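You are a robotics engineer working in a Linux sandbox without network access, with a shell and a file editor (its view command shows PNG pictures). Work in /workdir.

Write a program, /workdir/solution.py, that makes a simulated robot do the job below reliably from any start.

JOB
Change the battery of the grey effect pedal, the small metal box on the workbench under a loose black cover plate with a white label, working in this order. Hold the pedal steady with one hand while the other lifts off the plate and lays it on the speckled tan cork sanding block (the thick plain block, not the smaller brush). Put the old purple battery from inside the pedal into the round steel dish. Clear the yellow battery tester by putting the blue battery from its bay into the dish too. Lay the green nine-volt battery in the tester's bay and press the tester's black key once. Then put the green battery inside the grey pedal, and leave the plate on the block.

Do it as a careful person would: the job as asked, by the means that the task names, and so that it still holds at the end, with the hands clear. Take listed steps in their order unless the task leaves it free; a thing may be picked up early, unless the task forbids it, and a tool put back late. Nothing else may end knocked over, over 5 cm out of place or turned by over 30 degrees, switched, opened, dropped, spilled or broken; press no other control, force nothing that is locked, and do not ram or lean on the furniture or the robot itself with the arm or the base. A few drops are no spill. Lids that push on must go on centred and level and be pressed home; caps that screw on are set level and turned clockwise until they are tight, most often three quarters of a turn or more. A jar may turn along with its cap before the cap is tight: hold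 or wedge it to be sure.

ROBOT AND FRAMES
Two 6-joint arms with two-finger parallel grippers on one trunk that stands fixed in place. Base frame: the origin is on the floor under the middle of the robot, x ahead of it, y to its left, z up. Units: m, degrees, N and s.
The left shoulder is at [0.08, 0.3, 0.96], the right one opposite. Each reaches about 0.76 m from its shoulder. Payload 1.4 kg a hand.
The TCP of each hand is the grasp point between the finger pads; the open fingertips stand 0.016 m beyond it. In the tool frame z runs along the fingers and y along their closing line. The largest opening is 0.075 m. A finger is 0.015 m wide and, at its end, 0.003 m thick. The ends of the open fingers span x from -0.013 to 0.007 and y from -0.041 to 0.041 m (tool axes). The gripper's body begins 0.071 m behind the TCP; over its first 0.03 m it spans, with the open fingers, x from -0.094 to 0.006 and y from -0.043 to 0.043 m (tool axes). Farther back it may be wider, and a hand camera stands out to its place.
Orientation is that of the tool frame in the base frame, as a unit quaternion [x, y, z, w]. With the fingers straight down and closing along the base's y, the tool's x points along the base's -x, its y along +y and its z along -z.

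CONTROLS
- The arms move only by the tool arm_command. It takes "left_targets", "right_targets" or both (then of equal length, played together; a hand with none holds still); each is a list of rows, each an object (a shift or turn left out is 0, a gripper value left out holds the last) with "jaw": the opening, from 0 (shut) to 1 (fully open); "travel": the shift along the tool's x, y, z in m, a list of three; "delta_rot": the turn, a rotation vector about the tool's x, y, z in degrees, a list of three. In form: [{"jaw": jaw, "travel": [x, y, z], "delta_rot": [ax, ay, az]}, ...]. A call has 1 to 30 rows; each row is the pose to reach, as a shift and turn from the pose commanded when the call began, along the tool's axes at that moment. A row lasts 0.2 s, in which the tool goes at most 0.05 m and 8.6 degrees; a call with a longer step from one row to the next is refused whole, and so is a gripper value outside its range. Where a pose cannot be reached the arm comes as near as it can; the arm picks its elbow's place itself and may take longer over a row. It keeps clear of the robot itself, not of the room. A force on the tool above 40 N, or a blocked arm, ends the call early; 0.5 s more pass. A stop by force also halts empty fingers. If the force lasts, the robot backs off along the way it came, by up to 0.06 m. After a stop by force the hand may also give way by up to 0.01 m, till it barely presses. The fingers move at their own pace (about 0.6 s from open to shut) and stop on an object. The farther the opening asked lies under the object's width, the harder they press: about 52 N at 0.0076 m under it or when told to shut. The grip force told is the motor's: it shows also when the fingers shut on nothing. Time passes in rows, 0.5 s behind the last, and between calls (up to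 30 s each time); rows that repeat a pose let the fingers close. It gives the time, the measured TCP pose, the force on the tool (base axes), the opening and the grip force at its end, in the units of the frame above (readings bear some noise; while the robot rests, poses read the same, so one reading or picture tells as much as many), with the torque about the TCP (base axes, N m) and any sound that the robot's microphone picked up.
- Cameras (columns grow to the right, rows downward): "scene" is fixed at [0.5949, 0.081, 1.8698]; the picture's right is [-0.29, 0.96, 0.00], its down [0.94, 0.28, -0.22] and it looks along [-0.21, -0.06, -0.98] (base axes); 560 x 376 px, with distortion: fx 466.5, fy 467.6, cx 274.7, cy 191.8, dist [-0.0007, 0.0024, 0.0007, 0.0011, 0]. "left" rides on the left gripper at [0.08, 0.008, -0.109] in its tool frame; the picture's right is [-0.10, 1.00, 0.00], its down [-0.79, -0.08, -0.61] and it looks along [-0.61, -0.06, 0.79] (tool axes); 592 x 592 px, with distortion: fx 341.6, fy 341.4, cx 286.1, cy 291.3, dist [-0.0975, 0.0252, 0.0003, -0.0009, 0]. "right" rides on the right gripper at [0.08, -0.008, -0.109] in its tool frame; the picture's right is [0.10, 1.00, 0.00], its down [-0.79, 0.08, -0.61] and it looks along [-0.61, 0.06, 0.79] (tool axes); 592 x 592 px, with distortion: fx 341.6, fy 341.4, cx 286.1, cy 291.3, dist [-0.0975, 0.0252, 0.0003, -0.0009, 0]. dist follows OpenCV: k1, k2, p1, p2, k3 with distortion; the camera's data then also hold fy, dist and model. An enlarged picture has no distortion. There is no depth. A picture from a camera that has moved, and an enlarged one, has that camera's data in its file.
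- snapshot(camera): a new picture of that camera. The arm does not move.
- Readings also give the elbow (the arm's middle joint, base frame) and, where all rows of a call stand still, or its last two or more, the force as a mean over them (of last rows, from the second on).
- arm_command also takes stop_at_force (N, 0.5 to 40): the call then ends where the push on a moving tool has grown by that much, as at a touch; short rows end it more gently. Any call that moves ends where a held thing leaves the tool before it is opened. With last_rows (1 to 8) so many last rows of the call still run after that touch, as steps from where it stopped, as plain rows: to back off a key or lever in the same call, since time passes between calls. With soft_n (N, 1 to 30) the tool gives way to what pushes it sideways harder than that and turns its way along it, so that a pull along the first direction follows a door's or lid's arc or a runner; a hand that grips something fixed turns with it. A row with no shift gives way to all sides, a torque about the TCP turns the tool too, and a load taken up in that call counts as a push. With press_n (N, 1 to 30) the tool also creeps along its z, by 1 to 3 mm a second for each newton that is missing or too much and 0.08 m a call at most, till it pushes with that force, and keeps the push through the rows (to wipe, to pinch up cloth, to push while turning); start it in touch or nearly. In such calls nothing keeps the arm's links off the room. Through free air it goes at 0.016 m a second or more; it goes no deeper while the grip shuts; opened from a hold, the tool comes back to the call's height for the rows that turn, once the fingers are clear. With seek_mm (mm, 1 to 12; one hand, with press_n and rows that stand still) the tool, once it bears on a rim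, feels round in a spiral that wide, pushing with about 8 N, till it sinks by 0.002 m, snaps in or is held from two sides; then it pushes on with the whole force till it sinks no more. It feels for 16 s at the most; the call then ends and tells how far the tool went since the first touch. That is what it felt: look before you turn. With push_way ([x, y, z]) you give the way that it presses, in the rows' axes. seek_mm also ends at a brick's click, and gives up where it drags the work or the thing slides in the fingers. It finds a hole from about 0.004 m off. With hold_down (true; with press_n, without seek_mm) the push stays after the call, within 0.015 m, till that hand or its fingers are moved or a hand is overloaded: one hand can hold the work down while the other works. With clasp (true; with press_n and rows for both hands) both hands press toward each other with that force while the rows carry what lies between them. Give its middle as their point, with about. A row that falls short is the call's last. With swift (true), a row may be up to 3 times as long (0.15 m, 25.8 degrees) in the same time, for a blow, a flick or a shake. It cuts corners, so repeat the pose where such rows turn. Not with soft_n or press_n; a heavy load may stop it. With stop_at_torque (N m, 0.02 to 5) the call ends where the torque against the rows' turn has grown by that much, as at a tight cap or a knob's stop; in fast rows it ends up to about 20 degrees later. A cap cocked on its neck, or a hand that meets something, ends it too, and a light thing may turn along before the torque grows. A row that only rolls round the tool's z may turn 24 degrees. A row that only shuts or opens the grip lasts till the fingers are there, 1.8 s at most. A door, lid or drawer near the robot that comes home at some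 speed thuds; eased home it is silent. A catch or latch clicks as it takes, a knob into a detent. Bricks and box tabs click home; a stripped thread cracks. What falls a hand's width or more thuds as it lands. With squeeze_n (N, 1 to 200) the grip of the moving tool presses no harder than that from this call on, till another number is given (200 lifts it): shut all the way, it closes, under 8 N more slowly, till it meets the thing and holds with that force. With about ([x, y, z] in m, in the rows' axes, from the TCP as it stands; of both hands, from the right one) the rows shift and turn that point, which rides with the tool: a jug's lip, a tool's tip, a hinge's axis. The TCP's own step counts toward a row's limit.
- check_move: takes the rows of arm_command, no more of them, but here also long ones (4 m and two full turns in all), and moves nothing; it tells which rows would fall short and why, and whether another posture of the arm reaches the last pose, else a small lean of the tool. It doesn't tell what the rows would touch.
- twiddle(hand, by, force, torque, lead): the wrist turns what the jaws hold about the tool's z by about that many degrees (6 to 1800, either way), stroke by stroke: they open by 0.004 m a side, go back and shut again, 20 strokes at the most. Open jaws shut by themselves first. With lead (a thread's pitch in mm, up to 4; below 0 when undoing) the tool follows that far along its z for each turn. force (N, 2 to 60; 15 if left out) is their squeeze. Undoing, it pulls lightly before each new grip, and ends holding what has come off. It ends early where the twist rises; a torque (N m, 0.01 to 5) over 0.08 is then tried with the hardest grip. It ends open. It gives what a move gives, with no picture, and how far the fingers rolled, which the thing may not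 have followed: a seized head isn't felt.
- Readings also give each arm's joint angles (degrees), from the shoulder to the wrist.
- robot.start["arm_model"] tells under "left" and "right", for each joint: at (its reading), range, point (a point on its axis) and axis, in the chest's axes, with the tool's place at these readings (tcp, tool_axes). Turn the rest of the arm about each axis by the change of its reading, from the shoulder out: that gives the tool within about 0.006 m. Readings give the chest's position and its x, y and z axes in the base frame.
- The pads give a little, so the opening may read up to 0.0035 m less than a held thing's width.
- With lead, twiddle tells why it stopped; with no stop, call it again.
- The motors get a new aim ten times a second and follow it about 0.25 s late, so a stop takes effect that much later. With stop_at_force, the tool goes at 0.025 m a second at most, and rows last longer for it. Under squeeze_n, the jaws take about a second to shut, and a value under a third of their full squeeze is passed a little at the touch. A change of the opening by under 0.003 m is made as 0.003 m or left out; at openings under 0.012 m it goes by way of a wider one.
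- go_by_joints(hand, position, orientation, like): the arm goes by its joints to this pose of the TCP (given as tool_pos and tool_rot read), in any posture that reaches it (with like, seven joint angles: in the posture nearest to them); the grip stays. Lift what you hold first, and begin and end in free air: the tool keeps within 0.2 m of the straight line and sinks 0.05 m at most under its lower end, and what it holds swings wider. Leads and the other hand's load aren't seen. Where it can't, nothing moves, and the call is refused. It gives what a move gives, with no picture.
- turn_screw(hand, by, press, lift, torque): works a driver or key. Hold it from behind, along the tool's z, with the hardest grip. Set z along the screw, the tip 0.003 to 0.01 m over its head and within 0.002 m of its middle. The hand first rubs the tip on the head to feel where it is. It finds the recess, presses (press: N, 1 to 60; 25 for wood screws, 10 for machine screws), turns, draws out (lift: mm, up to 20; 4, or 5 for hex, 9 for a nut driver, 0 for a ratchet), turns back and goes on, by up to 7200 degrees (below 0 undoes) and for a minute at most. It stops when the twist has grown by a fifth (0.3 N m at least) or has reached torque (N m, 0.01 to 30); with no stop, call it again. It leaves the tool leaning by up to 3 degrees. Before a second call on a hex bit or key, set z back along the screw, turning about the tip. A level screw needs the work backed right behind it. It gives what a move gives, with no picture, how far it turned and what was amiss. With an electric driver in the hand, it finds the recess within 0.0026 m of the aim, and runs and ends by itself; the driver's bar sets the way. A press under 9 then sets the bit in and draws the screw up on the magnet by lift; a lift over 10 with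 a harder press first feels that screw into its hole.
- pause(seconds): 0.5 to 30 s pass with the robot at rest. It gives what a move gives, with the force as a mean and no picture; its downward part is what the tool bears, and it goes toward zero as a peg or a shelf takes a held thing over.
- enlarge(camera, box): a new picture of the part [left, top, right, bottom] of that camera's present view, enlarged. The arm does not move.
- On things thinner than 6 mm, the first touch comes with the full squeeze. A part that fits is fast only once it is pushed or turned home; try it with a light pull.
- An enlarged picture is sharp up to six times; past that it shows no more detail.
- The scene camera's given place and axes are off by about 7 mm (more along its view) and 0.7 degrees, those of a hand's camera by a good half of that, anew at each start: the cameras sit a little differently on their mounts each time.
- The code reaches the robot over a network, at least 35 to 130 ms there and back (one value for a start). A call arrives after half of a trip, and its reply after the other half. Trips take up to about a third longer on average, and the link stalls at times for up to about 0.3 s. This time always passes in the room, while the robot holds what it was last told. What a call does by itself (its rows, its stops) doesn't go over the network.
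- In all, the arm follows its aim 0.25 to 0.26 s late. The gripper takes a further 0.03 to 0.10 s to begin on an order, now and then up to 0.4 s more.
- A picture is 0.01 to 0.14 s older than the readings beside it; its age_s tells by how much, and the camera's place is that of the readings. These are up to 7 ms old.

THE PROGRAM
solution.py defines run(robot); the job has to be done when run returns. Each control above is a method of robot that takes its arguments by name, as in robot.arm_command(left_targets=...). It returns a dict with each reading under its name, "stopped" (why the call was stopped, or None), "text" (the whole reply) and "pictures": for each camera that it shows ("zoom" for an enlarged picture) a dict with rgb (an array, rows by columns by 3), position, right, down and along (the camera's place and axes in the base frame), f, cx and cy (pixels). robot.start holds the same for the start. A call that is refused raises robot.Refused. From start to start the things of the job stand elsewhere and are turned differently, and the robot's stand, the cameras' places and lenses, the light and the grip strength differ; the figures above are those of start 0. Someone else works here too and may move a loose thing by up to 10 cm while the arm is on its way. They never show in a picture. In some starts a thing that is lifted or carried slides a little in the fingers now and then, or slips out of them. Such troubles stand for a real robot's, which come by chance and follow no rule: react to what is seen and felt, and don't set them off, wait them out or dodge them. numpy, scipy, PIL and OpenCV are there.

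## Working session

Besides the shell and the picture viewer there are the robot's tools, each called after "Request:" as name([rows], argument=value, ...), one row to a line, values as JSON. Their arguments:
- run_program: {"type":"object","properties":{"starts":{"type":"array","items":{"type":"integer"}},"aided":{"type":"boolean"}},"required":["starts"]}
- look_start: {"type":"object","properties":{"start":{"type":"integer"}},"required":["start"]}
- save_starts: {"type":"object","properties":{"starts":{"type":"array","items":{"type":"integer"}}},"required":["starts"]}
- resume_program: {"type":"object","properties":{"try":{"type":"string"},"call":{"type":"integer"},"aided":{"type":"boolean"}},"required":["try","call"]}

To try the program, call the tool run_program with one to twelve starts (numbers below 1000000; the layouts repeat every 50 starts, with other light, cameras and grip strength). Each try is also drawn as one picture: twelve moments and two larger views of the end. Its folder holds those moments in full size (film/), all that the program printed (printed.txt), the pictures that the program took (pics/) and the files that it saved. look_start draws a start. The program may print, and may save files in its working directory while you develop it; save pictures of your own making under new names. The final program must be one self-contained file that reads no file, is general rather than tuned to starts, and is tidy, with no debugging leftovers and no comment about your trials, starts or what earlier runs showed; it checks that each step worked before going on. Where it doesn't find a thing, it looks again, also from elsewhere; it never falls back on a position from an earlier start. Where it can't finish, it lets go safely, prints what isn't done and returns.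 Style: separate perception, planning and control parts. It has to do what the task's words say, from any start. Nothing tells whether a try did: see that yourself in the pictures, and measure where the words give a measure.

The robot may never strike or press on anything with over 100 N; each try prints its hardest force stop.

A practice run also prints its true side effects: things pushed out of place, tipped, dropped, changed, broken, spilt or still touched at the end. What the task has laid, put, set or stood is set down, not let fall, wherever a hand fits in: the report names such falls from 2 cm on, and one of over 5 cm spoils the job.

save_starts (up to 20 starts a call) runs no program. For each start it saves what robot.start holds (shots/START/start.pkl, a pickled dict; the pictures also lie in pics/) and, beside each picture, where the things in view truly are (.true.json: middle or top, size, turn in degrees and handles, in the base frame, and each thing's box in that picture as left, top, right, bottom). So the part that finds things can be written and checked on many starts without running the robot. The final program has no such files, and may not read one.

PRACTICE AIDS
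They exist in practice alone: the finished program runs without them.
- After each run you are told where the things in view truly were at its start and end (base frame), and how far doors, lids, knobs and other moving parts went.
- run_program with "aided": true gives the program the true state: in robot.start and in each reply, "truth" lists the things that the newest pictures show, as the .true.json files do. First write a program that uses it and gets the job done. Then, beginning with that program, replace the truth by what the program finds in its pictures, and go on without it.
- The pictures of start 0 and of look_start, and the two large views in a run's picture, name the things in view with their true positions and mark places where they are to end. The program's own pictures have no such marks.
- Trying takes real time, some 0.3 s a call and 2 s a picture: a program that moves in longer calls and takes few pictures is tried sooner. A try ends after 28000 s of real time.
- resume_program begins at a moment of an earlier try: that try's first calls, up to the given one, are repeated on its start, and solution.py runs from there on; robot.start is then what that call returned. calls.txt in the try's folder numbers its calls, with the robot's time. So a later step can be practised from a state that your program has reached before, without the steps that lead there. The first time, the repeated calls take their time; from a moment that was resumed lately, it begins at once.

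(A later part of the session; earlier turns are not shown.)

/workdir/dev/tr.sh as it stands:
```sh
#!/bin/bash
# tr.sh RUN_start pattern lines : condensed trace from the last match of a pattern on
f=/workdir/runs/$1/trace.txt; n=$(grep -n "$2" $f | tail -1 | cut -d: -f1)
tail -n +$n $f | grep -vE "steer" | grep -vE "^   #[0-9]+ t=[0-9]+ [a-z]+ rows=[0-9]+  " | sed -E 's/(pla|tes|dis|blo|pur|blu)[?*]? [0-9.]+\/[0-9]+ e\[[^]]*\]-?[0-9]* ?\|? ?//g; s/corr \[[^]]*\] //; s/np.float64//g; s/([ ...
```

View /workdir/view/a.png

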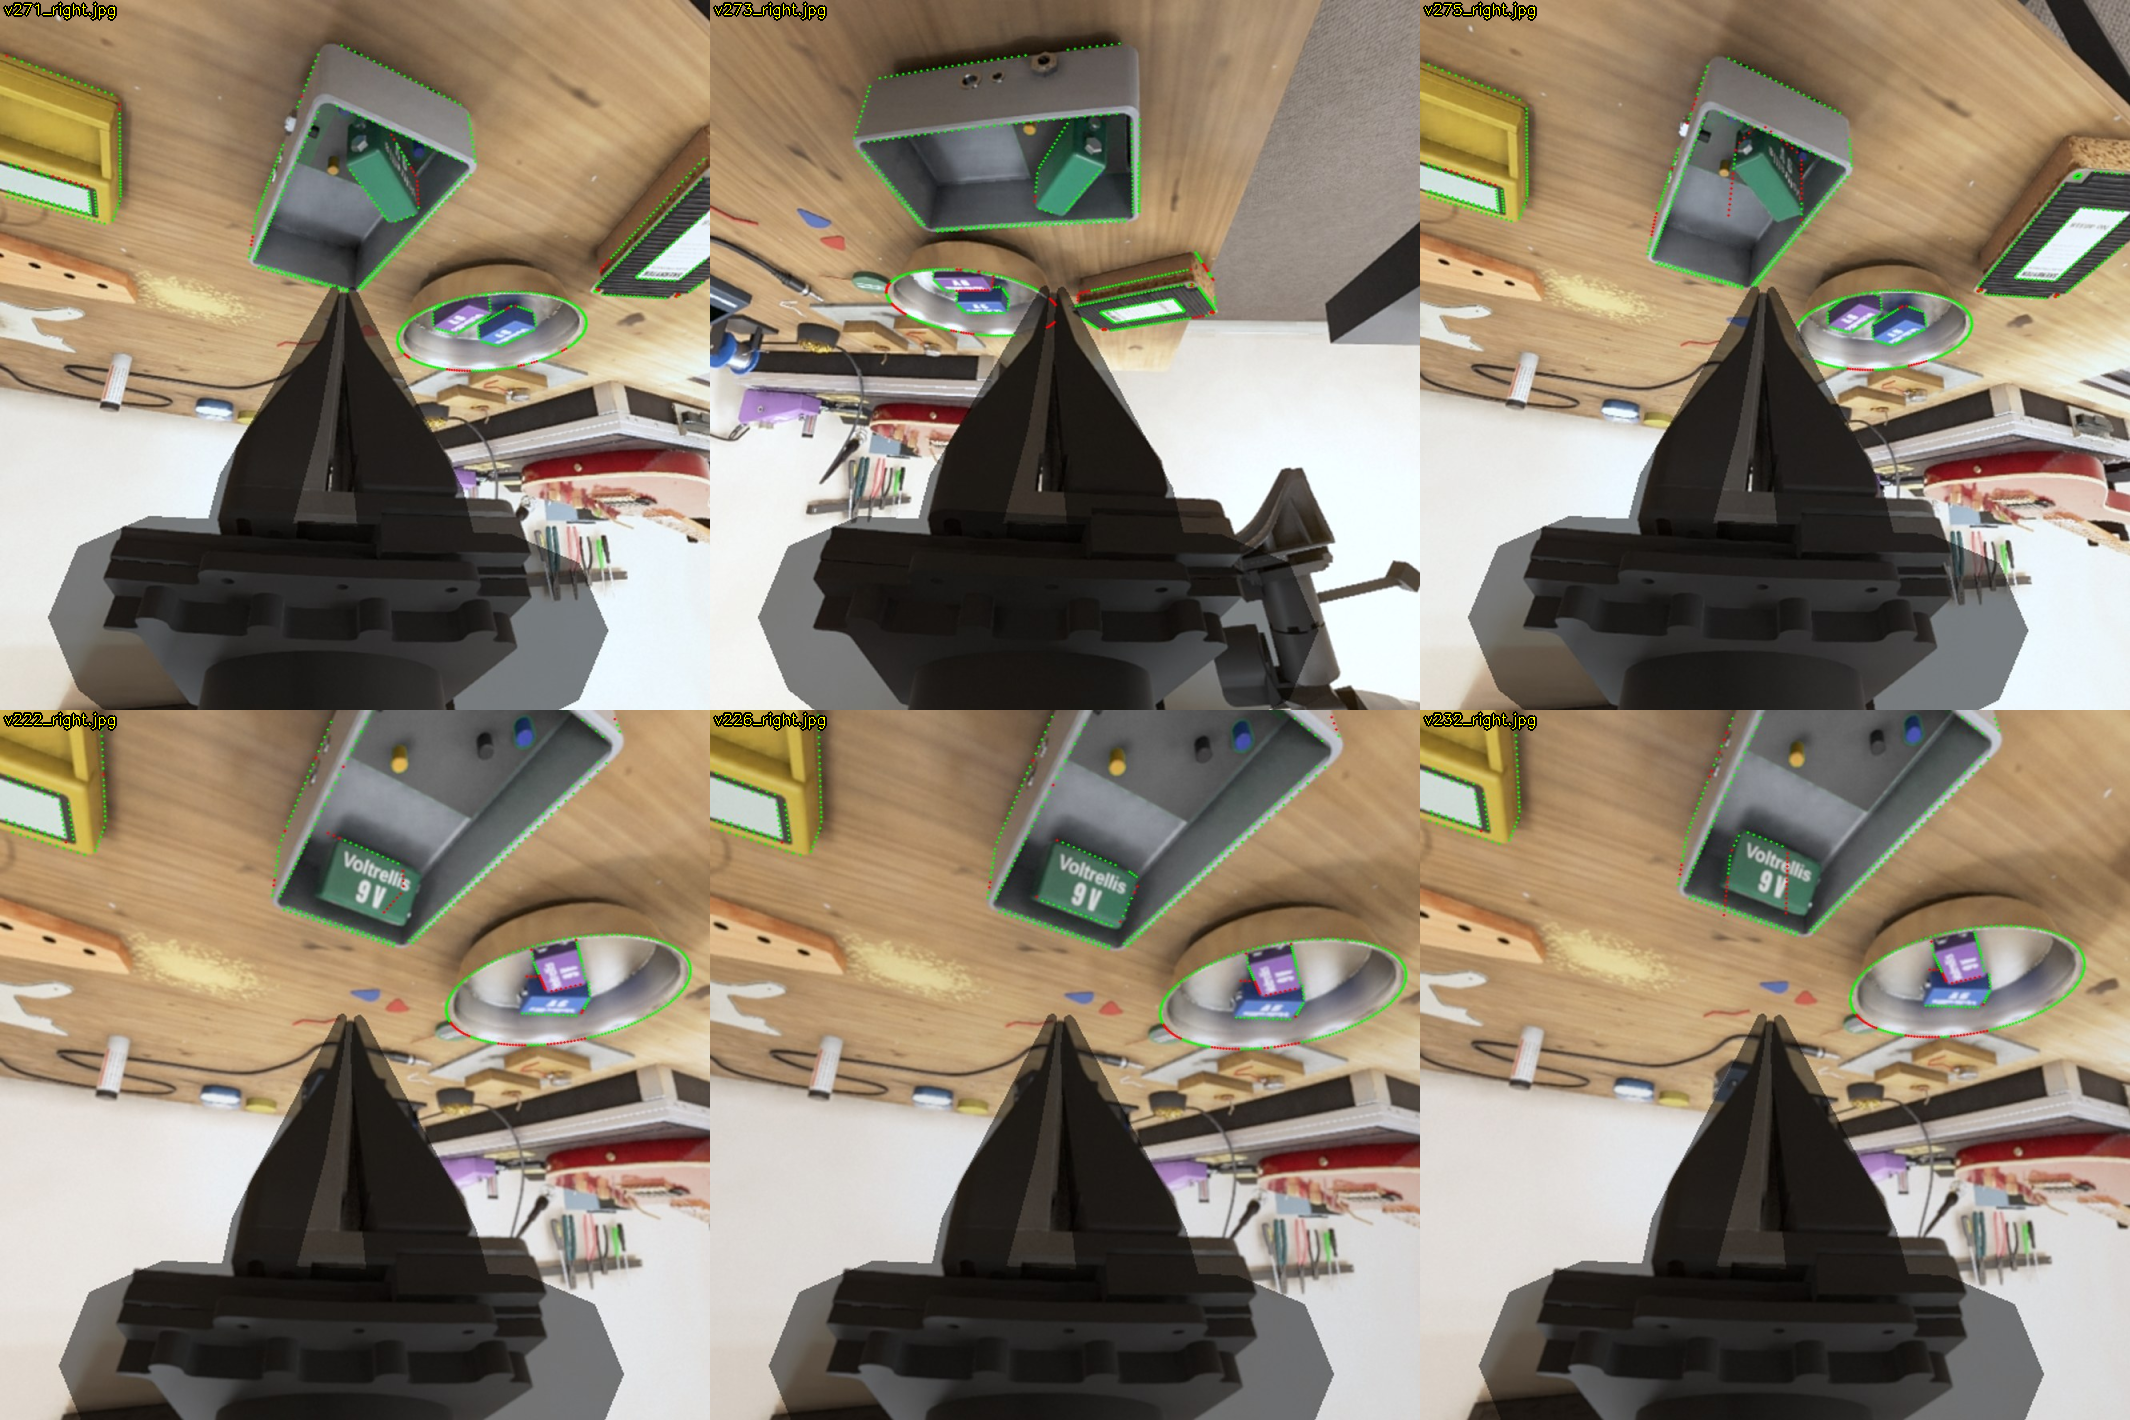

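```bash
cd /workdir; cat src/32_search.py; cat dev/dbg.py | head -90; sed -n 108,160p src/64_lookout.py
```

```text
# ======================================================================================
# Perception: finding a thing anywhere on the bench
# ======================================================================================

class Overhead:
    """A picture redrawn as a map of a level plane (rows along x, columns along y)."""

    CORNER, CELLS, CELL = np.array([0.20, -0.48]), (260, 480), 2 * MM

    def __init__(self, view, camera, z):
        fine = np.stack(np.indices(2 * np.array(self.CELLS)), -1) * self.CELL / 2 + self.CORNER
        points = np.concatenate([fine - self.CELL / 4, np.full(fine.shape[:2] + (1,), z)], -1)
        pixels = view.project(points, camera)
        sight = unit(points - camera.p)
        self.valid = view.shows(pixels) & (sight @ camera.R[:, 2] > 0.3) & (sight[..., 2] < -0.2)
        self.rgb, self.z = view.sample(view.rgb, pixels), z
        self._looks = {}

    def _coarse(self, image):
        return cv2.resize(np.float32(image), self.CELLS[::-1], interpolation=cv2.INTER_AREA)

    def place(self, row, column):
        return self.CORNER + self.CELL * np.array([row, column])

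    def look(self, name):
        """How much each cell has of a look, from 0 to 1."""
        if name not in self._looks:
            self._looks[name] = self._coarse(self._look(name) * self.valid)
        return self._looks[name]

    def _look(self, name):
        if name == "valid":
            return self.valid
        rgb = cv2.GaussianBlur(self.rgb, (0, 0), 1.0)
        if name in TINTS:
            return tint(rgb, name)
        warm, yellow, light = CHANNELS["warm"](rgb), CHANNELS["yellow"](rgb), rgb.mean(-1)
        bench = self.valid & (warm > 0.5)
        if not bench.any():
            return np.zeros_like(light)
        wood_warm, wood_yellow, wood_light = (np.median(v[bench]) for v in (warm, yellow, light))
        tan, light = ramp(warm / wood_warm, 0.45, 0.7), light / wood_light
        if name == "yellow":
            return ramp(yellow - wood_yellow, 0.35, 0.7)
        if name == "wood":
            return tan * ramp(yellow - wood_yellow, 0.7, 0.35)
        if name == "dark":
            return ramp(light, 0.9, 0.65) * (1 - tan)
        if name == "pale":
            return ramp(light, 0.55, 0.85) * (1 - tan)
        blue = cv2.GaussianBlur(self.rgb[..., 1:].mean(-1), (0, 0), 0.8) / wood_light
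        bends = [np.abs(cv2.filter2D(blue, -1, np.outer(*k))) for k in itertools.permutations(
            ([0, 0, 0, 1, 0, 0, 0], [-1, 0, 0, 2, 0, 0, -1]))]
        rough = cv2.medianBlur(np.float32(cv2.blur(np.minimum(*bends), (5, 5))), 5)
        return ramp(rough / np.median(rough[bench]), 1.5, 3.5) * tan * ramp(light, 0.6, 0.9)

    def spots(self, shape, count=4):
        """The places where the shape's patches fit best: (score, x, y, yaw), best first."""
        reach = int(np.linalg.norm(shape.extent[:2]) / self.CELL) + 12
        u, v = np.mgrid[-reach:reach + 1, -reach:reach + 1] * self.CELL / MM
        yaws = np.arange(0, shape.period, 15)
        scores = np.zeros((len(yaws), *self.CELLS), np.float32)
        for score, c, s in zip(scores, np.cos(np.radians(yaws)), np.sin(np.radians(yaws))):
            x, y = c * u + s * v, c * v - s * u
            for look, weight, area, hole in shape.patches:
                mask = np.float32(area(x, y) & ~hole(x, y))
                total, seen = (cv2.filter2D(self.look(name), -1, mask / mask.sum(),
                                            borderType=cv2.BORDER_CONSTANT)
                               for name in (look, "valid"))
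                score += weight * total / np.maximum(seen, 0.7 if weight > 0 else 0.2)
        found = []
        for _ in range(count):
            k, i, j = np.unravel_index(scores.argmax(), scores.shape)
            found.append((float(scores[k, i, j]), *self.place(i, j), yaws[k]))
            near = np.hypot(*(np.indices(self.CELLS).T - (i, j)).T) * self.CELL < shape.extent[0]
            scores[(np.abs(wrap(yaws - yaws[k], shape.period)) <= 45)[:, None, None] & near] = -1
        return found


class Outlines:
    """Planes that graze a fallen battery's patch of colour, gathered from several pictures.

    In a single picture, a battery that leans can pass for one in quite another attitude.
    """

    BODY, HALF, ROUNDING = -1.55 * MM * X, np.array([21.2, 11.7, 7.4]) * MM, 1.5 * MM

    def __init__(self, battery):
        self.battery, self.planes = battery, np.zeros((0, 5))

    def judge(self, view, camera, before, others):
        """Add a picture's planes, and mend a belief that they contradict.

        Tells whether the picture has a patch near `before`, the pose believed until it was taken.
        """
        battery, rays = self.battery, self._rim(view, camera, before.p)
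        if rays is None:
            return False
        axis = unit(rays.mean(0))
        across = unit(np.cross(axis, camera.R[:, 0]))
        ways = np.array([turn(axis, angle) @ across for angle in range(0, 360, 15)])
        rays = rays / (rays @ axis)[:, None]
        rays = rays[(rays @ ways.T).argmax(0)]
        normals = unit(ways - np.outer((rays * ways).sum(1), axis))
        beside = camera.p + rays * ((before.p - camera.p) @ axis + 10 * MM) + normals * 2.5 * MM
        clear = in_sight(view, camera, beside, others)
        self.planes = np.vstack([self.planes, np.c_[normals, normals @ camera.p, clear]])
        if len(self.planes) > len(ways):
            best = self._best(before.p)
            if self._misfit(battery.pose) > self._misfit(best) + 0.8:
                alike = [best @ twin @ Pose(R=turn(X, side))
                         for twin in battery.shape.twins for side in (0, 180)]
                battery.pose = min(alike, key=lambda pose: pose.gap(before)[1])
            battery.doubt = spread(1.5 * MM, 2, MM, 2)
        return True

    def _rim(self, view, camera, point):
        """The lines of sight round the patch that is near a point, or None."""
        colour = tint(cv2.GaussianBlur(view.rgb, (0, 0), 1.0), self.battery.shape.colour)
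        mask = cv2.morphologyEx(np.uint8((colour > 0.5) & ~view.covered), cv2.MORPH_OPEN,
                                np.ones((5, 5)))
        scale = view.focal[0] / np.linalg.norm(point - camera.p)
        rims = [rim for rim in cv2.findContours(mask, cv2.RETR_EXTERNAL, cv2.CHAIN_APPROX_NONE)[0]
                if cv2.contourArea(rim) > (0.012 * scale) ** 2]
        gaps = [np.linalg.norm(rim.mean((0, 1)) - view.project(point, camera)) for rim in rims]
        if min(gaps, default=np.inf) > 0.04 * scale:
            return None
        flat = cv2.undistortPoints((rims[np.argmin(gaps)] - view.centre) / view.focal,
                                   np.eye(3), np.array(view.dist))[:, 0]
        return np.c_[flat, np.ones(len(flat))] @ camera.R.T

    def _beyond(self, poses):
        """How far (mm) the battery reaches past each plane, and the slack allowed for that.

        It is free to reach past a plane where something hides the rest of it.
        """
        normals, offsets, clear = self.planes[:, :3], self.planes[:, 3], self.planes[:, 4]
        reach = np.abs(normals @ poses.R) @ self.HALF + self.ROUNDING
        beyond = ((poses.p + poses.R @ self.BODY) @ normals.T + reach - offsets) / MM
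        return np.where(clear, beyond, np.minimum(beyond, 0)), np.where(beyond > 0, 1.0, 2.0)

    def _misfit(self, poses):
        beyond, slack = self._beyond(poses)
        return (slack * np.log1p((beyond / slack) ** 2)).mean(-1)

    def _best(self, point):
        """Slide many attitudes into place, and go on with small turns of those that fit best."""
        random, normals = np.random.default_rng(0), self.planes[:, :3]
        poses = Pose(np.tile(point, (3000, 1)), Rotation.random(3000, 0).as_matrix())
        for angle in (5, 3, 2, 1, 0.5):
            for leeway in (1 + angle, 1 + angle, 1, 1, 1):
                beyond, slack = self._beyond(poses)
                pulls = normals.T * ((beyond != 0) / (1 + (beyond / slack / leeway) ** 2))[:, None]
                stiffness = pulls @ normals + 0.01 * np.eye(3)
                step = np.linalg.solve(stiffness, pulls @ beyond[..., None])[..., 0]
                poses = poses.shifted(-step * MM)
            best = poses[np.argsort(self._misfit(poses))[:100].repeat(10)]
            turns = Rotation.from_rotvec(random.normal(0, angle, (1000, 3)), degrees=True)
            poses = Pose(best.p, turns.as_matrix() @ best.R)
        return best[0]


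# ---- debugging harness (not part of the final program)
import pickle, time, traceback, builtins
np.set_printoptions(suppress=True,precision=1,linewidth=200)
_out=open('trace.txt','w')
def note(*a): builtins.print(*a,file=_out,flush=True)
_NAMES={'grey effect pedal':'pedal','pedal base plate':'plate','battery tester':'tester','sanding block':'block','steel parts dish':'dish','old nine-volt battery':'purple battery','blue nine-volt battery':'blue battery','green nine-volt battery':'green battery'}
class Spy:
    def __init__(s,robot): s.r=robot; s.start=robot.start; s.Refused=robot.Refused; s.n=0; s.truth={}; s.pic=None; s.views=[]
    def __getattr__(s,n):
        def f(**k):
            r=getattr(s.r,n)(**k); s.n+=1
            for t in r.get('truth',[]) or []:
                if t['name'] in _NAMES: s.truth[_NAMES[t['name']]]=t
            if r.get('pictures'): s.pic=list(r['pictures'].values())[0]; s.picn=s.n
            if n=='arm_command':
                h='left' if 'left_targets' in k else 'right'; rows=k[h+'_targets']
                extra=[f'{kk}={str(v)[:160]}' for kk,v in r.items() if v and not kk.startswith(('left_','right_','chest','text','pictures','clock','truth','left joints','right joints'))]
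                note(f"   #{s.n} t={r['clock']:.0f} {h} rows={len(rows)}",f"jaw={rows[-1]['jaw']*75:.1f}" if 'jaw' in rows[-1] else '',np.array(r[h+'_tool_pos'])*1e3,'w=%.1f g=%.0f F='%(r[h+'_gripper_width']*1e3,r[h+'_gripper_force']),np.array(r[h+'_contact_force']),*extra)
            return r
        return f
def _ypr(T):
    y=T.R[:,1]; yaw=math.degrees(math.atan2(-y[0],y[1])); f=turn(Z,yaw)[:,0]; z=T.R[:,2]
    return f'yaw {yaw:.0f} pitch {math.degrees(math.atan2(z@f,-z[2])):.0f} roll {math.degrees(math.asin(y[2])):.0f}'
def _mv(m):
    if m is None: return 'None'
    T=m.anchor.pose@m.tool
    return f'{m.hand.side} {m.anchor.name} cost {m.cost:.2f} at {T.p*1e3} {_ypr(T)} open {m.opening*1e3:.0f}'
def _wrap(cls,name,before=None,after=None):
    f=getattr(cls,name)
    def g(self,*a,**k):
        if before: before(self,*a,**k)
        t=time.process_time(); r=f(self,*a,**k)
        if after: after(self,r,time.process_time()-t,*a,**k)
        return r
    setattr(cls,name,g)
_fits=[]
for _n in('search','refine'): _wrap(Fit,_n,after=lambda f,r,t,*a,**k:_fits.append(f) if not _fits or _fits[-1] is not f else None)
def _draw(job,tag):
    if not _fits: return
    im=np.uint8(255*np.clip(_fits[-1].view.rgb[:,:,::-1]/255,0,1)**0.8); im[_fits[-1].view.covered]//=2; im=cv2.resize(im,None,fx=1.5,fy=1.5,interpolation=cv2.INTER_CUBIC); done=set()
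    for f in _fits[::-1]:
        for t,e in zip(f.things,f.edges()):
            if t.name in done or not len(e): continue
            done.add(t.name); o,s=e.match(f.view,2)
            for p,oo,ss in zip(e.pixels,o,s):
                q=(p+.5)*1.5-.5; cv2.circle(im,(int(q[0]*16),int(q[1]*16)),16,(0,255,0) if ss>.5 and abs(oo)<1.5 else (0,0,255),-1,cv2.LINE_AA,4)
    cv2.imwrite(f'v{job.robot.picn:03d}_{tag}.jpg',im,[1,88])
def _things(job,seen):
    Q={}
    for f in _fits:
        for t in f.things:
            if t.name in f.matched: Q[t.name]=(f.quality(t),f.seen[t.name])
    o=[]
    for t in job.scene.things:
        if t.name in Q:
            tr=job.robot.truth.get(t.name); e=''
            if tr and t.pose is not None: e=f" e{(t.pose.p-tr['centre'])*1e3}{wrap(t.pose.yaw-tr['yaw'],360 if 'batt' in t.name else 180):.0f}" if t.name!='dish' else f" e{(t.pose.p-tr['centre'])*1e3}"
            o.append(f"{t.name[:3]}{'' if t in seen else '*' if t.held else '?'} {Q[t.name][0]:.2f}/{Q[t.name][1]}{e}")
    return ' | '.join(o)
_looks=[]
def _save(L,kind,hand,w):
    def P(p): return None if p is None else (p.p.copy(),p.R.copy())
    _looks.append(dict(kind=kind,side=hand and hand.side,wanted=[t.name for t in w],opened=not L.scene.covered(L.scene.pedal),things=[(t.name,P(t.pose),t.doubt.copy(),t.held) for t in L.scene.things],trust={t.name:t.trust for t in L.scene.things},
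        hands={h.side:dict(q=h.drive.q.copy(),opening=h.drive.opening,state=h.calibration.state.copy(),cov=h.calibration.cov.copy(),last=h.calibration.last,mount=P(h.mount),gains=h.gains,load=h.load and h.load.name,grip=P(h.grip),firm=P(h.firm_grip)) for h in L.crew.hands},gains=L.gains))
def _keep(L):
    p=dict(L.robot.pic); p['rgb']=cv2.imencode('.jpg',p['rgb'][:,:,::-1],[1,97,cv2.IMWRITE_JPEG_SAMPLING_FACTOR,cv2.IMWRITE_JPEG_SAMPLING_FACTOR_444])[1]
    _looks[-1].update(pic=p,n=L.robot.picn,truth=dict(L.robot.truth),after=[(t.name,t.pose and (t.pose.p,t.pose.R)) for t in L.scene.things])
def _prelook(job,hand,*w): _fits.clear(); hand.before=hand.pose; _save(job,'look',hand,w)
def _look(job,seen,t,hand,*w):
    note(f'  look #{job.robot.picn} {hand.side} {t:.1f}s/m{hand.calibration.spare(hand.pose):.0f} corr',hand.before.twist_to(hand.pose)*np.r_[[1e3]*3,[57.3]*3],_things(job,seen)); _draw(job,hand.side); _keep(job)
    if hand.load is not None: G=hand.grip.inverse(); note('     grip',G.p*1e3,'SLID' if hand.grip is hand.firm_grip else '',_ypr(hand.pose),'load tilt',np.degrees(np.arcsin(hand.load.pose.R[2,:2])))
_wrap(Lookout,'look',_prelook,_look)
_wrap(Lookout,'survey',lambda j:(_fits.clear(),j.crew.park(*j.crew.idle()),_save(j,'survey',None,())),lambda j,seen,t:(note(f'  survey #{j.robot.picn} {t:.1f}s',_things(j,seen)),_draw(j,'scene'),_keep(j)))
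_wrap(Hand,'calibrate_mount',lambda h:_fits.clear(),lambda h,r,t:note('  mount',h.side,r,h.mount.p*1e3,_fits[-1].quality(_fits[-1].things[0])))
_wrap(Hand,'steer',lambda h,g,tol:note('  steer miss',h.miss(g)*[1e3,1e3,1e3,1],'angle %.1f'%h.pose.gap(g)[1]))
_wrap(Hand,'lower',None,lambda h,r,t,p,*a,**k:note('  lowered; off by',(h.pose.p-p)*1e3,a,k))
_wrap(Job,'approach',lambda j,m,*a,**k:note(' approach',_mv(m)))
_wrap(Planner,'next_carry',None,lambda j,r,t,*a:note(f' plan {t:.1f}s',r and (_mv(r[0]),'->',r[1].anchor.name,getattr(r[1],'places',[''])[0])))
_wrap(Job,'move',lambda j,t,*a,**k:note('MOVE',t.name))
_wrap(Lookout,'inspect',lambda j,t,*a,**k:note('INSPECT',t.name))
def print(*a): builtins.print(*a); note('PRINT',*a)
def main(spy): Job(spy).run()
def run(robot):
    t=time.time(); spy=Spy(robot)
    try: main(spy)
    except Exception: note(traceback.format_exc()); builtins.print(traceback.format_exc()[-500:])
    pickle.dump(dict(start={k:v for k,v in robot.start.items() if k!='pictures'},looks=_looks),open('looks.pkl','wb'))
    note('TRUTH',*[f"{k[:3]} {np.array(v['centre'])*1e3} yaw {v.get('yaw')} tilt {v.get('tilt')};" for k,v in spy.truth.items()])
    builtins.print('real time %.0f'%(time.time()-t))
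_wrap(Job,'slide_in',lambda j,m,w:note('  slide in',w*1e3))
        scene.fade_lookalikes(view)
        fit, seen, _ = scene.track(view, spread(3 * MM, 0.2), close=False)
        camera = fit.camera if fit else view.pose
        seen = seen + [thing for thing in scene.exposed() if thing not in seen
                       and scene.find(thing, view, camera, least=0.68 * thing.measured)]
        if scene.clutter is None:
            scene.note_clutter(view, camera)
        if len(self.crew.idle()) == 2:
            self.planner.places = scene.bare_places(view, camera)
        return seen

    def look_at(self, point, thing, distance, swing=0.0, hand=None):
        """Look at a point with the given hand or the nearer one; tells if the thing is seen.

        Where no arm gets that close, it looks from farther off.
        """
        carrier = self.crew.carrier()
        viewers = sorted([carrier] if carrier else self.crew.free(),
                         key=lambda h: (h is not hand, -h.sign * point[1]))
        for farther, viewer in itertools.product((0, 0.04, 0.08, 0.13), viewers):
            q = self.planner.viewpoint(viewer, point, distance + farther, swing, self.crew.fixed())
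            if q is not None:
                self.crew.travel(viewer, q)
                return thing in self.look(viewer, thing)
        return False

    def inspect(self, thing, hand=None):
        """Measure a thing from close by, seeking it all over the bench if need be."""
        for point, distance, swing in self._leads(thing):
            thing.trust, thing.outlines = 0.0, None
            if self.look_at(point, thing, distance, swing, hand):
                if (np.linalg.norm(thing.pose.p - point) < 0.04 and distance < 0.15
                        or self.look_at(thing.pose.p, thing, 0.105, 0.0, hand)):
                    if thing in self.scene.batteries:
                        self._study(thing, hand)
                    return
        raise Stuck(f"the {thing.name} cannot be found")

    def _study(self, battery, hand):
        """Tell a battery's ends apart. One that fell is first looked at from two more sides."""
        if battery.fell:
            battery.outlines = Outlines(battery)
            battery.outlines.judge(*self.last, battery.pose, self.scene.standing(battery))
            for swing in (55, -55):
                self.look_at(battery.pose.p, battery, 0.105, swing, hand)
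        self.scene.read_print(battery, *self.last)

    def _leads(self, thing):
        """Points to look at, each with a distance and a swing of the hand."""
        if thing.pose is not None:
            yield thing.pose.p, 0.105, 0
            thing.doubt = thing.doubt + ROUGH
        self.survey()
```

```bash
cd /workdir; cat src/34_scene.py; grep TRUTH runs/039_start132/trace.txt | tail -1; grep TRUTH runs/039_start174/trace.txt | tail -1
```

```text
# ======================================================================================
# Perception: keeping track of the things
# ======================================================================================

class Scene:
    """Where the things of the job are believed to be."""

    def __init__(self):
        self.pedal, self.plate = Thing("pedal", pedal_shape()), Thing("plate", plate_shape())
        self.tester, self.block = Thing("tester", tester_shape()), Thing("block", block_shape())
        self.dish = Thing("dish", dish_shape())
        self.purple, self.blue, self.green = self.batteries = [
            Thing(f"{colour} battery", battery_shape(colour))
            for colour in ("purple", "blue", "green")]
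        self.things = [self.plate, self.pedal, self.tester, self.block, self.dish, *self.batteries]
        self.clutter = None

    def standing(self, *but):
        return [t for t in self.things if t.pose is not None and not t.held and t not in but]

    def covered(self, thing):
        """Whether the plate lies over a thing."""
        if self.plate.pose is None or thing.pose is None or self.plate.held:
            return False
        offset = self.plate.pose.p - thing.pose.p
        return np.linalg.norm(offset[:2]) < 0.04 and offset[2] > 0.01

    def exposed(self):
        """The things worth looking for: not those in a hand or under the plate."""
        for thing in self.things:
            hidden = (thing is self.block and self.covered(thing)
                      or thing is self.purple and self.covered(self.pedal))
            if not thing.held and not hidden:
                yield thing

    def loose(self, thing):
        """Whether a thing may lie on others, in any attitude."""
        return thing in self.batteries or (thing is self.plate and thing.pose is not None)

    def support(self, xy, *but):
        """The height of the uppermost surface at a place."""
        heights = BENCH + np.arange(140) * 0.5 * MM
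        column = np.c_[np.tile(xy[:2], (len(heights), 1)), heights]
        solid = [heights[thing.shape.distance(thing.pose.local(column)) < 0.2 * MM]
                 for thing in self.standing(*but)]
        return np.concatenate([[BENCH], *solid]).max()

    def skyline(self, xy, radius, *but):
        """The top of the tallest thing within a radius of a place."""
        tops = [BENCH]
        for thing in self.standing(*but):
            beside = np.abs(thing.pose.local([*xy[:2], thing.pose.p[2]])) - thing.shape.extent
            if np.linalg.norm(np.maximum(beside, 0)) < radius:
                tops.append(thing.top)
        return max(tops)

    def floors(self, thing, pose):
        """Heights on which a thing may lie level: under its middle, and under all of it."""
        if thing is self.plate:
            return sorted({self.skyline(pose.p, radius, thing) for radius in (MM, 0.045)})
        corners = np.array(list(itertools.product((-0.8, 0.8), repeat=3))) * thing.shape.extent
        heights = [self.support(spot, thing) for spot in (pose.p, *pose(corners))]
        return sorted({heights[0], max(heights)})

    def settled(self, thing):
        """The level pose on a surface that is nearest to where the thing is believed to be."""
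        axes, half = upright(thing)
        frame = thing.pose @ axes
        z = min(self.floors(thing, thing.pose) + half[2], key=lambda z: abs(z - frame.p[2]))
        return Pose((*frame.p[:2], z), turn(Z, frame.yaw)) @ axes.inverse()

    def note_clutter(self, view, camera):
        """Remember where other things have a battery's colour, in case it has to be sought."""
        chart, self.clutter = Overhead(view, camera, BENCH + 0.01), []
        homes = [t.pose.p for t in (self.pedal, self.tester, self.green) if t.pose is not None]
        for battery in self.batteries:
            for score, *place, _ in chart.spots(battery.shape, 8):
                if score > 0.25 and all(math.dist(place, home[:2]) > 0.07 for home in homes):
                    self.clutter.append((battery, np.array([[*place, chart.z]])))

    def fade_lookalikes(self, view):
        """Grey out what could pass for a fallen battery: clutter, and the pedal's circuit board."""
        for battery, point in self.clutter or ():
            if battery.fell and not battery.held:
                view.fade(view.hull(point, np.array([0.03])), *TINTS[battery.shape.colour][:2])
        if self.pedal.pose is not None and not self.green.held:
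            rim = self.pedal.pose(np.mgrid[-54:55:108, -30:31:60, 24:25].reshape(3, -1).T * MM)
            view.fade(view.hull(rim, np.full(4, 3 * MM)), *BOARD_HUES)

    @staticmethod
    def borne_out(fit, thing):
        if fit.seen[thing.name] < 14:
            return False
        if thing.shape.colour is None:
            return fit.quality(thing) >= 0.52
        return fit.quality(thing) >= 0.6 and fit.colouring(thing) > 0.3

    def track(self, view, camera_spread, screens=(), close=True):
        """Match a picture with the beliefs; gives the fit, the things in it, and those missing.

        Only a close picture moves a belief. `screens` are further things that hide others.
        """
        others = self.standing() + list(screens)
        subjects = [t for t in self.standing() if len(Edges(view, view.pose, t, others)) >= 14
                    and not (close and np.linalg.norm(t.pose.p - view.pose.p) > 0.42)]
        fit, missing = None, []
        while subjects:
            last, fit = fit, Fit(view, camera_spread,
                                 [(t, t.doubt if close else t.doubt + ROUGH) for t in subjects],
                                 [t for t in others if t not in subjects])
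            if last is None:
                fit.search()
            else:
                fit.poses = [last.camera] + [last.pose_of(thing) for thing in subjects]
                fit.refine((3, 2, 1.5, 1.5))
            found = [thing for thing in subjects if self.borne_out(fit, thing)]
            missing += [t for t in subjects if t not in found and fit.quality(t) < 0.35
                        and fit.seen[t.name] >= 20 and fit.shown[t.name] > 0.4]
            if found == subjects:
                level = np.diag([0, 0, 1, 1, 1, 0])
                for thing in found * close:
                    thing.pose = fit.pose_of(thing)
                    thing.trust = max(thing.trust, fit.quality(thing))
                    thing.doubt = FINE + level @ fit.covariance(thing) @ level
                return fit, found, missing
            subjects = found
        return None, [], missing

    def find(self, thing, view, camera, screens=(), least=0.0):
        """Look all over a picture for a match of at least this quality; tells if there is one."""
        others, best = self.standing(thing) + list(screens), (0, None)
        for odds, pose, doubt in self._guesses(thing, view, camera):
            fit = Fit(view, spread(0, 0), [(thing.at(pose), doubt)], others, camera)
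            fit.search(draws=16 if doubt is TUMBLED else 8, keep=2)
            quality, shown = fit.quality(thing), fit.shown[thing.name]
            merit = odds + quality * min(1, 0.7 + shown / 2) - 0.004 * fit.cost
            if (merit > best[0] and shown > 0.3 + 0.3 * thing.trust and quality >= least
                    and self.borne_out(fit, thing)
                    and not self._clashes(thing, fit.pose_of(thing))):
                best = merit, fit
                if merit > 0.87:
                    break
        if best[1] is None:
            return False
        self._adopt(thing, best[1].pose_of(thing), best[1].covariance(thing))
        return True

    def _clashes(self, thing, pose):
        """Whether a pose would put a thing well inside another that has been measured."""
        core = pose(0.6 * thing.shape.balls[:, :3])
        return self.loose(thing) and any(
            other.measured and other.shape.distance(other.pose.local(core)).min() < -2 * MM
            for other in self.standing(thing))

    def _adopt(self, thing, pose, doubt):
        """Believe a pose, the way round that is likeliest, and level if it is nearly so."""
        twins = [pose @ twin for twin in thing.shape.twins]
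        if thing.pose is not None:
            twins.sort(key=lambda twin: twin.gap(thing.pose)[1])
        elif thing is self.pedal and self.plate.pose is not None:
            twins.sort(key=lambda twin: twin.local(self.plate.pose.p)[0])
        thing.pose, thing.doubt, thing.trust = twins[0], ROUGH + doubt, 0.0
        if self.loose(thing) and np.less(thing.pose.gap(self.settled(thing)), (6 * MM, 6)).all():
            thing.pose, thing.doubt = self.settled(thing), ROUGH

    def _guesses(self, thing, view, camera):
        """Poses that the thing may have in a picture: (bonus for being likely, pose, spread)."""
        shape, level, loose = thing.shape, spread(4 * MM, 6, 0, 0), self.loose(thing)
        for pose in self._first_guesses(thing):
            yield 0.15 * (loose and thing.pose is None), pose, level
        if thing.pose is not None:
            yield -0.05 * (abs(thing.pose.R[2, 2]) < 0.7), thing.pose, thing.doubt + level
            for pose in self._leanings(thing, camera) if shape.colour and thing.handled else ():
                yield -0.04, pose, spread(3 * MM, 6, 1.5 * MM, 4)
        floor = BENCH + (0.015 if loose else 2 * self.pedal.shape.foot * (thing is self.plate))
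        top = floor + shape.foot + shape.extent[2]
        spots = [spot for spot in Overhead(view, camera, top).spots(shape) if spot[0] > 0.25]
        if not loose:
            for _, x, y, yaw in spots:
                yield 0.0, Pose((x, y, floor + shape.foot), turn(Z, yaw)), level
            return
        sides = [np.eye(3)] + [turn(X, 90), turn(Y, 90), turn(Y, -90)] * bool(shape.colour)
        for side, (_, x, y, yaw) in itertools.product(sides, spots[:3]):
            R, height = turn(Z, yaw) @ side, np.abs(side[2]) @ shape.extent
            sight, odds = np.array([x, y, top]) - camera.p, -0.05 * (side[2, 2] < 0.5)

            def over(z):
                return Pose(camera.p + sight * (z + height - camera.p[2]) / sight[2], R)

            floors = sorted({floor for z in (BENCH, 0.895, 0.91, 0.925)
                             for floor in self.floors(thing, over(z))})
            for floor in floors:
                if any(abs(floor - z) < MM for z in self.floors(thing, over(floor))):
                    yield odds, over(floor), level
            if abs(side[2, 0]) < 0.5:
                yield odds - 0.12, over(np.mean(floors) + 3 * MM), TUMBLED

    def _leanings(self, thing, camera):
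        """Poses on the line of sight to a battery in which both its sides rest on something."""
        others, balls, axes = self.standing(thing), thing.shape.balls, upright(thing)[0]
        level = turn(Z, (thing.pose @ axes).yaw)
        step = unit(camera.p - thing.pose.p) * MM
        for k, sign in itertools.product((0, 1), (1, -1)):
            side, rests = axes.local(balls[:, :3])[:, 1 - k], []
            for angle in range(8, 40, 4):
                tilted = turn(level[:, k], sign * angle) @ level @ axes.R.T
                pose = Pose(thing.pose.p - 8 * step, tilted)
                while clearance(balls, pose, others) < -0.3 * MM:
                    pose = pose.shifted(step)
                gap = max(clearance(balls[half], pose, others) for half in (side > MM, side < -MM))
                rests.append((gap, angle, pose))
            if min(rests)[0] < 2 * MM:
                yield min(rests)[2]

    def _first_guesses(self, thing):
        """Where the task's words put a thing: under the plate, in the pedal or in the bay."""
        if thing is self.pedal and self.plate.pose is not None:
            plate = self.plate.pose
            under = Pose([*plate.p[:2], BENCH + thing.shape.foot], turn(Z, plate.yaw))
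            return [under @ Pose(X * x * MM) for x in (24, -24, 12, -12, 0)]
        if thing is self.purple and self.pedal.pose is not None:
            return [self.pedal.pose @ Pose(COMPARTMENT + Z * thing.shape.foot, turn(Z, -90))]
        if thing is self.blue and self.tester.pose is not None:
            return [self.tester.pose @ Pose(BAY + Z * thing.shape.foot)]
        return []

    @staticmethod
    def read_print(battery, view, camera):
        """Turn the belief about a battery end for end if the print on its face says so."""
        word = MM * np.array([(x, y, 8.5) for x in (-16, -14, -12, -10, 9, 11, 13)
                              for y in (3, 4.5, 6)])
        pose = battery.pose @ Pose(R=turn(X, 180 * (battery.pose.R[2, 2] < -0.5)))
        poses = [pose @ twin for twin in battery.shape.twins]
        pixels = np.array([view.project(pose(word), camera) for pose in poses])
        shown = view.shows(pixels).all(0)
        if shown.sum() >= 8 and pose.R[:, 2] @ unit(camera.p - pose.p) > 0.3:
            here, there = view.sample(view.rgb.min(-1), pixels[:, shown]).mean(1)
            battery.pose = poses[int(there > 1.1 * here)]

    def bare_places(self, view, camera):
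        """Places on the bare bench, each with its distance from anything else in the picture."""
        chart = Overhead(view, camera, BENCH)
        valid, wood = chart.look("valid") > 0.5, chart.look("wood")
        bare = cv2.medianBlur(np.uint8((wood > 0.5) | ~valid), 5)
        room = cv2.distanceTransform(bare, cv2.DIST_L2, 5) * chart.CELL * valid
        # The bench begins at the row from which on most of what is in view is wood. A floor can
        # look like wood too, so no place is nearer than the things that stand on the bench.
        share = wood[:, 40:-40].sum(1) / np.maximum(valid[:, 40:-40].sum(1), 1)
        ahead = chart.CORNER[0] + chart.CELL * np.arange(len(room))
        nearest = min((t.pose(t.shape.balls[:, :3])[:, 0].min() for t in self.standing(self.plate)),
                      default=np.inf)
        edge = max(ahead[np.argmax(np.cumsum(0.4 - share[:140]))], nearest)
        room = np.minimum(room, 0.7 * (ahead - edge)[:, None])
        return [(chart.place(i, j), room[i, j])
                for i in range(40, 200, 8) for j in range(110, 370, 8) if room[i, j] > 0.028]


class Calibration:
    """Where a tool truly is: offsets of the joints and a twist, learned from its camera."""

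    def __init__(self, model):
        self.model, self.state, self.last = model, np.zeros(12), None
        self.cov = np.zeros((12, 12))
        self.cov[:6, :6] = np.diag(np.square([0.3, 0.7, 0.9, 1.3, 1.3, 2.0]))
        self.cov[6:, 6:] = spread(11 * MM, 1.0, 6 * MM)
        self.map_shifts = []

    def pose(self, q):
        return self.model.forward(q + self.state[:6])[0].nudged(self.state[6:])

    def solve(self, poses):
        """Joint readings at which the tool truly has these poses, and their margins."""
        back = Rotation.from_rotvec(-self.state[9:]).as_matrix()
        q, margin = self.model.inverse(poses.p.reshape(-1, 3) - self.state[6:9],
                                       back @ poses.R.reshape(-1, 3, 3))
        shape = poses.p.shape[:-1]
        return (q - self.state[:6]).reshape(*shape, 6), margin.reshape(shape)

    def spare(self, poses):
        """The margins of the arm itself, which can be at full stretch when its readings are not.

        All beliefs share a level shift from the base frame; the readings, on average, do not.
        """
        shift = np.mean(self.map_shifts or [np.zeros(3)], 0) * [1, 1, 0]
        margin = self.model.inverse(poses.p.reshape(-1, 3) - shift, poses.R.reshape(-1, 3, 3))[1]
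        return margin.reshape(poses.p.shape[:-1])

    def _slopes(self, q, point):
        tool, slopes = self.model.slopes(q + self.state[:6])
        slopes = np.hstack([slopes, np.eye(6)])
        slopes[:3] += np.cross(slopes[3:].T, point - self.pose(q).p).T
        return slopes

    def expect(self, q, camera, jolted=False):
        """The spread of the camera's pose; it has grown with the way since the last picture."""
        way = 1.0 if self.last is None else min(1.0, np.linalg.norm(q - self.last) / 30)
        self.cov[6:, 6:] += spread((0.6 + way + 6 * jolted) * MM, 0.08 + 0.3 * way + 1.5 * jolted)
        self.last, slopes = q, self._slopes(q, camera.p)
        return slopes @ self.cov @ slopes.T

    def learn(self, q, fit):
        slopes = self._slopes(q, fit.priors[0].p)
        before, after = slopes @ self.cov @ slopes.T, fit.covariance()
        gain = self.cov @ slopes.T @ np.linalg.inv(before)
        self.state = self.state + gain @ fit.priors[0].twist_to(fit.camera)
        self.cov = self.cov - gain @ (before - after) @ gain.T
        self.map_shifts.append(self.pose(q).p - self.model.forward(q)[0].p)


TRUTH ped [521. -22. 904.] yaw 1.0 tilt 0; pla [451. 178. 911.] yaw 26.0 tilt 0; blo [447. 178. 895.] yaw 26.0 tilt 0; pur [604. 124. 902.] yaw 0.0 tilt 0; dis [600. 150. 901.] yaw -90.0 tilt 0; blu [604. 175. 902.] yaw 1.0 tilt 0; gre [492. -15. 914.] yaw -124.0 tilt 90; tes [ 575. -200.  893.] yaw -91.0 tilt 0;
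TRUTH ped [469. -20. 904.] yaw 0.0 tilt 0; pla [393. 205. 911.] yaw -98.0 tilt 0; blo [391. 204. 895.] yaw 82.0 tilt 0; pur [521. 130. 902.] yaw -120.0 tilt 0; dis [537. 145. 901.] yaw -93.0 tilt 0; blu [556. 164. 902.] yaw -61.0 tilt 0; gre [513. -14. 911.] yaw 90.0 tilt 51; tes [ 520. -199.  893.] yaw -90.0 tilt 0;
```

```bash
cd /workdir; dev/tr.sh 039_start172 "INJECTED DROP over the tester" 75
```

```text
PRINT INJECTED DROP over the tester
PRINT Trying again: the green battery slipped out of the right hand.
MOVE green battery
INSPECT green battery
  look #133 right 1.6s/m21 ped 0.93/138 e[  0.9 -19.5   0. ]-0 | gre 1.00/19 e[  2.3 -19.2   0.5]0
  look #135 right 4.3s/m14 ped 0.91/243 e[  1.  -19.4   0. ]0 | gre 0.95/50 e[  2.1 -19.5   0.5]0
   outlines True 1 0.0s misfit 1.63 -> 1.63  tilt 0
   outlines True 2 0.1s misfit 1.72 -> 0.68 OVERRULED tilt 45
  look #137 right 0.6s/m13 ped 0.78/136 e[  1.1 -19.6   0. ]0 | gre 0.99/39 e[  4.  -18.5   0.2]-2
   outlines True 3 0.1s misfit 1.10 -> 1.10  tilt 48
  look #139 right 0.6s/m12 ped 0.69/91 e[  1.1 -19.3   0. ]0 | gre 0.63/50 e[  3.7 -19.7  -0.3]-1
 plan 12.7s ('right green battery cost 3.03 at [ 431.3 -235.   904.7] yaw 31 pitch 17 roll -3 open 68', '->', 'bench', ((1.1975), array([ 0.4, -0.2]), 0))
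   #140 t=264 right rows=1 jaw=68.0 [ 440.2 -204.1  992.8] w=67.8 g=0 F= [4.  0.1 0.8]
 approach right green battery cost 3.03 at [ 431.3 -235.   904.7] yaw 31 pitch 17 roll -3 open 68
   outlines True 4 0.1s misfit 1.52 -> 1.52  tilt 0
  look #142 right 1.5s/m38 ped 0.85/141 e[  1.6 -18.9   0. ]1 | gre 0.99/50 e[  1.  -16.9   0.5]-180
PRINT Trying again: the green battery is not where it was.
  survey #144 1.8s ped 0.86/236 e[  1.6 -18.9   0. ]1 | gre 0.97/50 e[  1.  -16.9   0.5]-180
MOVE green battery
INSPECT green battery
  look #146 right 0.6s/m14 ped 0.92/225 e[  1.3 -19.5   0. ]0 | gre 1.00/39 e[  0.7 -16.5   0.3]-180
   outlines True 1 0.0s misfit 1.65 -> 1.65  tilt 0
   outlines True 2 0.1s misfit 1.74 -> 0.68 OVERRULED tilt 45
  look #148 right 0.6s/m13 ped 0.78/166 e[  1.2 -19.6   0. ]0 | gre 0.82/50 e[  3.  -15.7  -0.4]178
   outlines True 3 0.1s misfit 1.11 -> 1.11  tilt 48
  look #150 right 0.6s/m12 ped 0.69/97 e[  1.4 -19.5   0. ]0 | gre 0.72/39 e[  2.3 -16.8  -0.9]179
 plan 26.9s ('right green battery cost 8.79 at [ 429.7 -238.5  905.9] yaw -57 pitch -9 roll 42 open 31', '->', 'bench', ((1.2390), array([ 0.6, -0.2]), 0))
   #151 t=316 right rows=1 jaw=31.0 [ 438.2 -201.   992.4] w=30.8 g=0 F= [1.2 0.5 0. ]
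 approach right green battery cost 8.79 at [ 429.7 -238.5  905.9] yaw -57 pitch -9 roll 42 open 31
   outlines True 4 0.1s misfit 2.01 -> 1.01 OVERRULED tilt 84
  look #153 right 0.9s/m53 ped 0.87/169 e[  1.7 -19.3   0. ]0 | gre 0.74/39 e[  1.6 -16.8  -0.2]177
PRINT Trying again: the green battery is not where it was.
  survey #155 1.0s ped 0.86/236 e[  1.7 -19.3   0. ]0 | gre 0.68/50 e[  1.6 -16.8  -0.2]177
MOVE green battery
INSPECT green battery
  look #157 right 1.8s/m14 ped 0.92/244 e[  2.2 -19.1   0. ]0 | gre 0.99/39 e[  1.3 -16.1   0.5]-180
   outlines True 1 0.0s misfit 1.64 -> 1.64  tilt 0
   outlines True 2 0.1s misfit 1.75 -> 0.71 OVERRULED tilt 45
  look #159 right 0.6s/m13 ped 0.86/152 e[  2.1 -19.3   0. ]0 | gre 0.81/50 e[  3.5 -15.5   0.3]177
   outlines True 3 0.1s misfit 1.09 -> 1.09  tilt 48
  look #161 right 0.6s/m12 ped 0.69/96 e[  2.2 -19.    0. ]0 | gre 0.72/39 e[  2.7 -16.   -0.3]179
 plan 29.8s ('right green battery cost 8.76 at [ 427.6 -233.6  906.3] yaw 125 pitch -21 roll -42 open 31', '->', 'bench', ((1.2334), array([ 0.6, -0.2]), 0))
 approach right green battery cost 8.76 at [ 427.6 -233.6  906.3] yaw 125 pitch -21 roll -42 open 31
   outlines True 4 0.1s misfit 2.15 -> 0.92 OVERRULED tilt 44
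  look #164 right 0.6s/m19 ped 0.88/144 e[  2.8 -18.8   0. ]1 | gre 0.71/50 e[  3.3 -15.7   0.5]179
   outlines True 5 0.2s misfit 2.02 -> 0.99 OVERRULED tilt 42
  look #166 right 0.8s/m20 ped 0.84/132 e[  3.2 -18.3   0. ]1 | gre 0.69/43 e[  1.7 -15.    0.7]162
PRINT Trying again: the green battery is not where it was.
  survey #170 1.2s ped 0.86/236 e[  3.2 -18.3   0. ]1 | gre 0.79/50 e[  1.7 -15.    0.7]162
MOVE green battery
INSPECT green battery
  look #172 right 1.7s/m14 ped 0.91/244 e[  2.6 -18.3   0. ]0 | gre 0.99/39 e[  1.8 -15.5   0.5]-180
   outlines True 1 0.0s misfit 1.66 -> 1.66  tilt 0
   outlines True 2 0.1s misfit 1.75 -> 0.73 OVERRULED tilt 46
  look #174 right 0.6s/m13 ped 0.86/152 e[  2.5 -18.6   0. ]0 | gre 0.81/50 e[  4.1 -14.8   0.5]178
   outlines True 3 0.1s misfit 1.13 -> 1.13  tilt 49
  look #176 right 0.5s/m11 ped 0.69/95 e[  2.7 -18.2   0. ]0 | gre 0.74/39 e[  3.4 -15.7  -0.1]179
 plan 32.5s ('right green battery cost 8.79 at [ 428.2 -231.6  905.9] yaw -56 pitch 42 roll 41 open 31', '->', 'bench', ((1.2273), array([ 0.6, -0.2]), 0))
 approach right green battery cost 8.79 at [ 428.2 -231.6  905.9] yaw -56 pitch 42 roll 41 open 31
   outlines True 4 0.1s misfit 1.55 -> 1.55  tilt 0
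  look #178 right 1.7s/m36 ped 0.75/16 e[  2.6 -18.6   0. ]0 | gre 0.96/39 e[  3.8 -16.4   0.5]-180
PRINT Trying again: the green battery is not where it was.
  survey #180 0.9s ped 0.86/236 e[  2.6 -18.6   0. ]0 | gre 0.97/50 e[  3.8 -16.4   0.5]-180
MOVE green battery
INSPECT green battery
  look #182 right 0.8s/m14 ped 0.92/244 e[  2.7 -18.4   0. ]0 | gre 1.00/39 e[  2.6 -15.6   0.1]-179
   outlines True 1 0.0s misfit 1.56 -> 1.56  tilt 0
   outlines True 2 0.1s misfit 1.69 -> 0.71 OVERRULED tilt 44
  look #184 right 0.8s/m13 ped 0.88/154 e[  2.6 -18.7   0. ]0 | gre 0.83/50 e[  4.6 -14.8  -0.1]179
   outlines True 3 0.1s misfit 1.07 -> 1.07  tilt 48
  look #186 right 0.5s/m11 ped 0.69/98 e[  2.7 -18.4   0. ]0 | gre 0.72/39 e[  4.2 -15.7  -0.6]180
 plan 21.9s ('right green battery cost 10.54 at [ 435.7 -242.4  905.1] yaw 124 pitch 3 roll -42 open 31', '->', 'bench', ((1.2213), array([ 0.6, -0.2]), 0))
 approach right green battery cost 10.54 at [ 435.7 -242.4  905.1] yaw 124 pitch 3 roll -42 open 31
   outlines True 4 0.1s misfit 2.26 -> 0.96 OVERRULED tilt 87
  look #189 right 0.8s/m10 ped 0.85/150 e[  3.3 -18.4   0. ]1 | gre 0.63/50 e[  2.  -14.9   1.6]172
```

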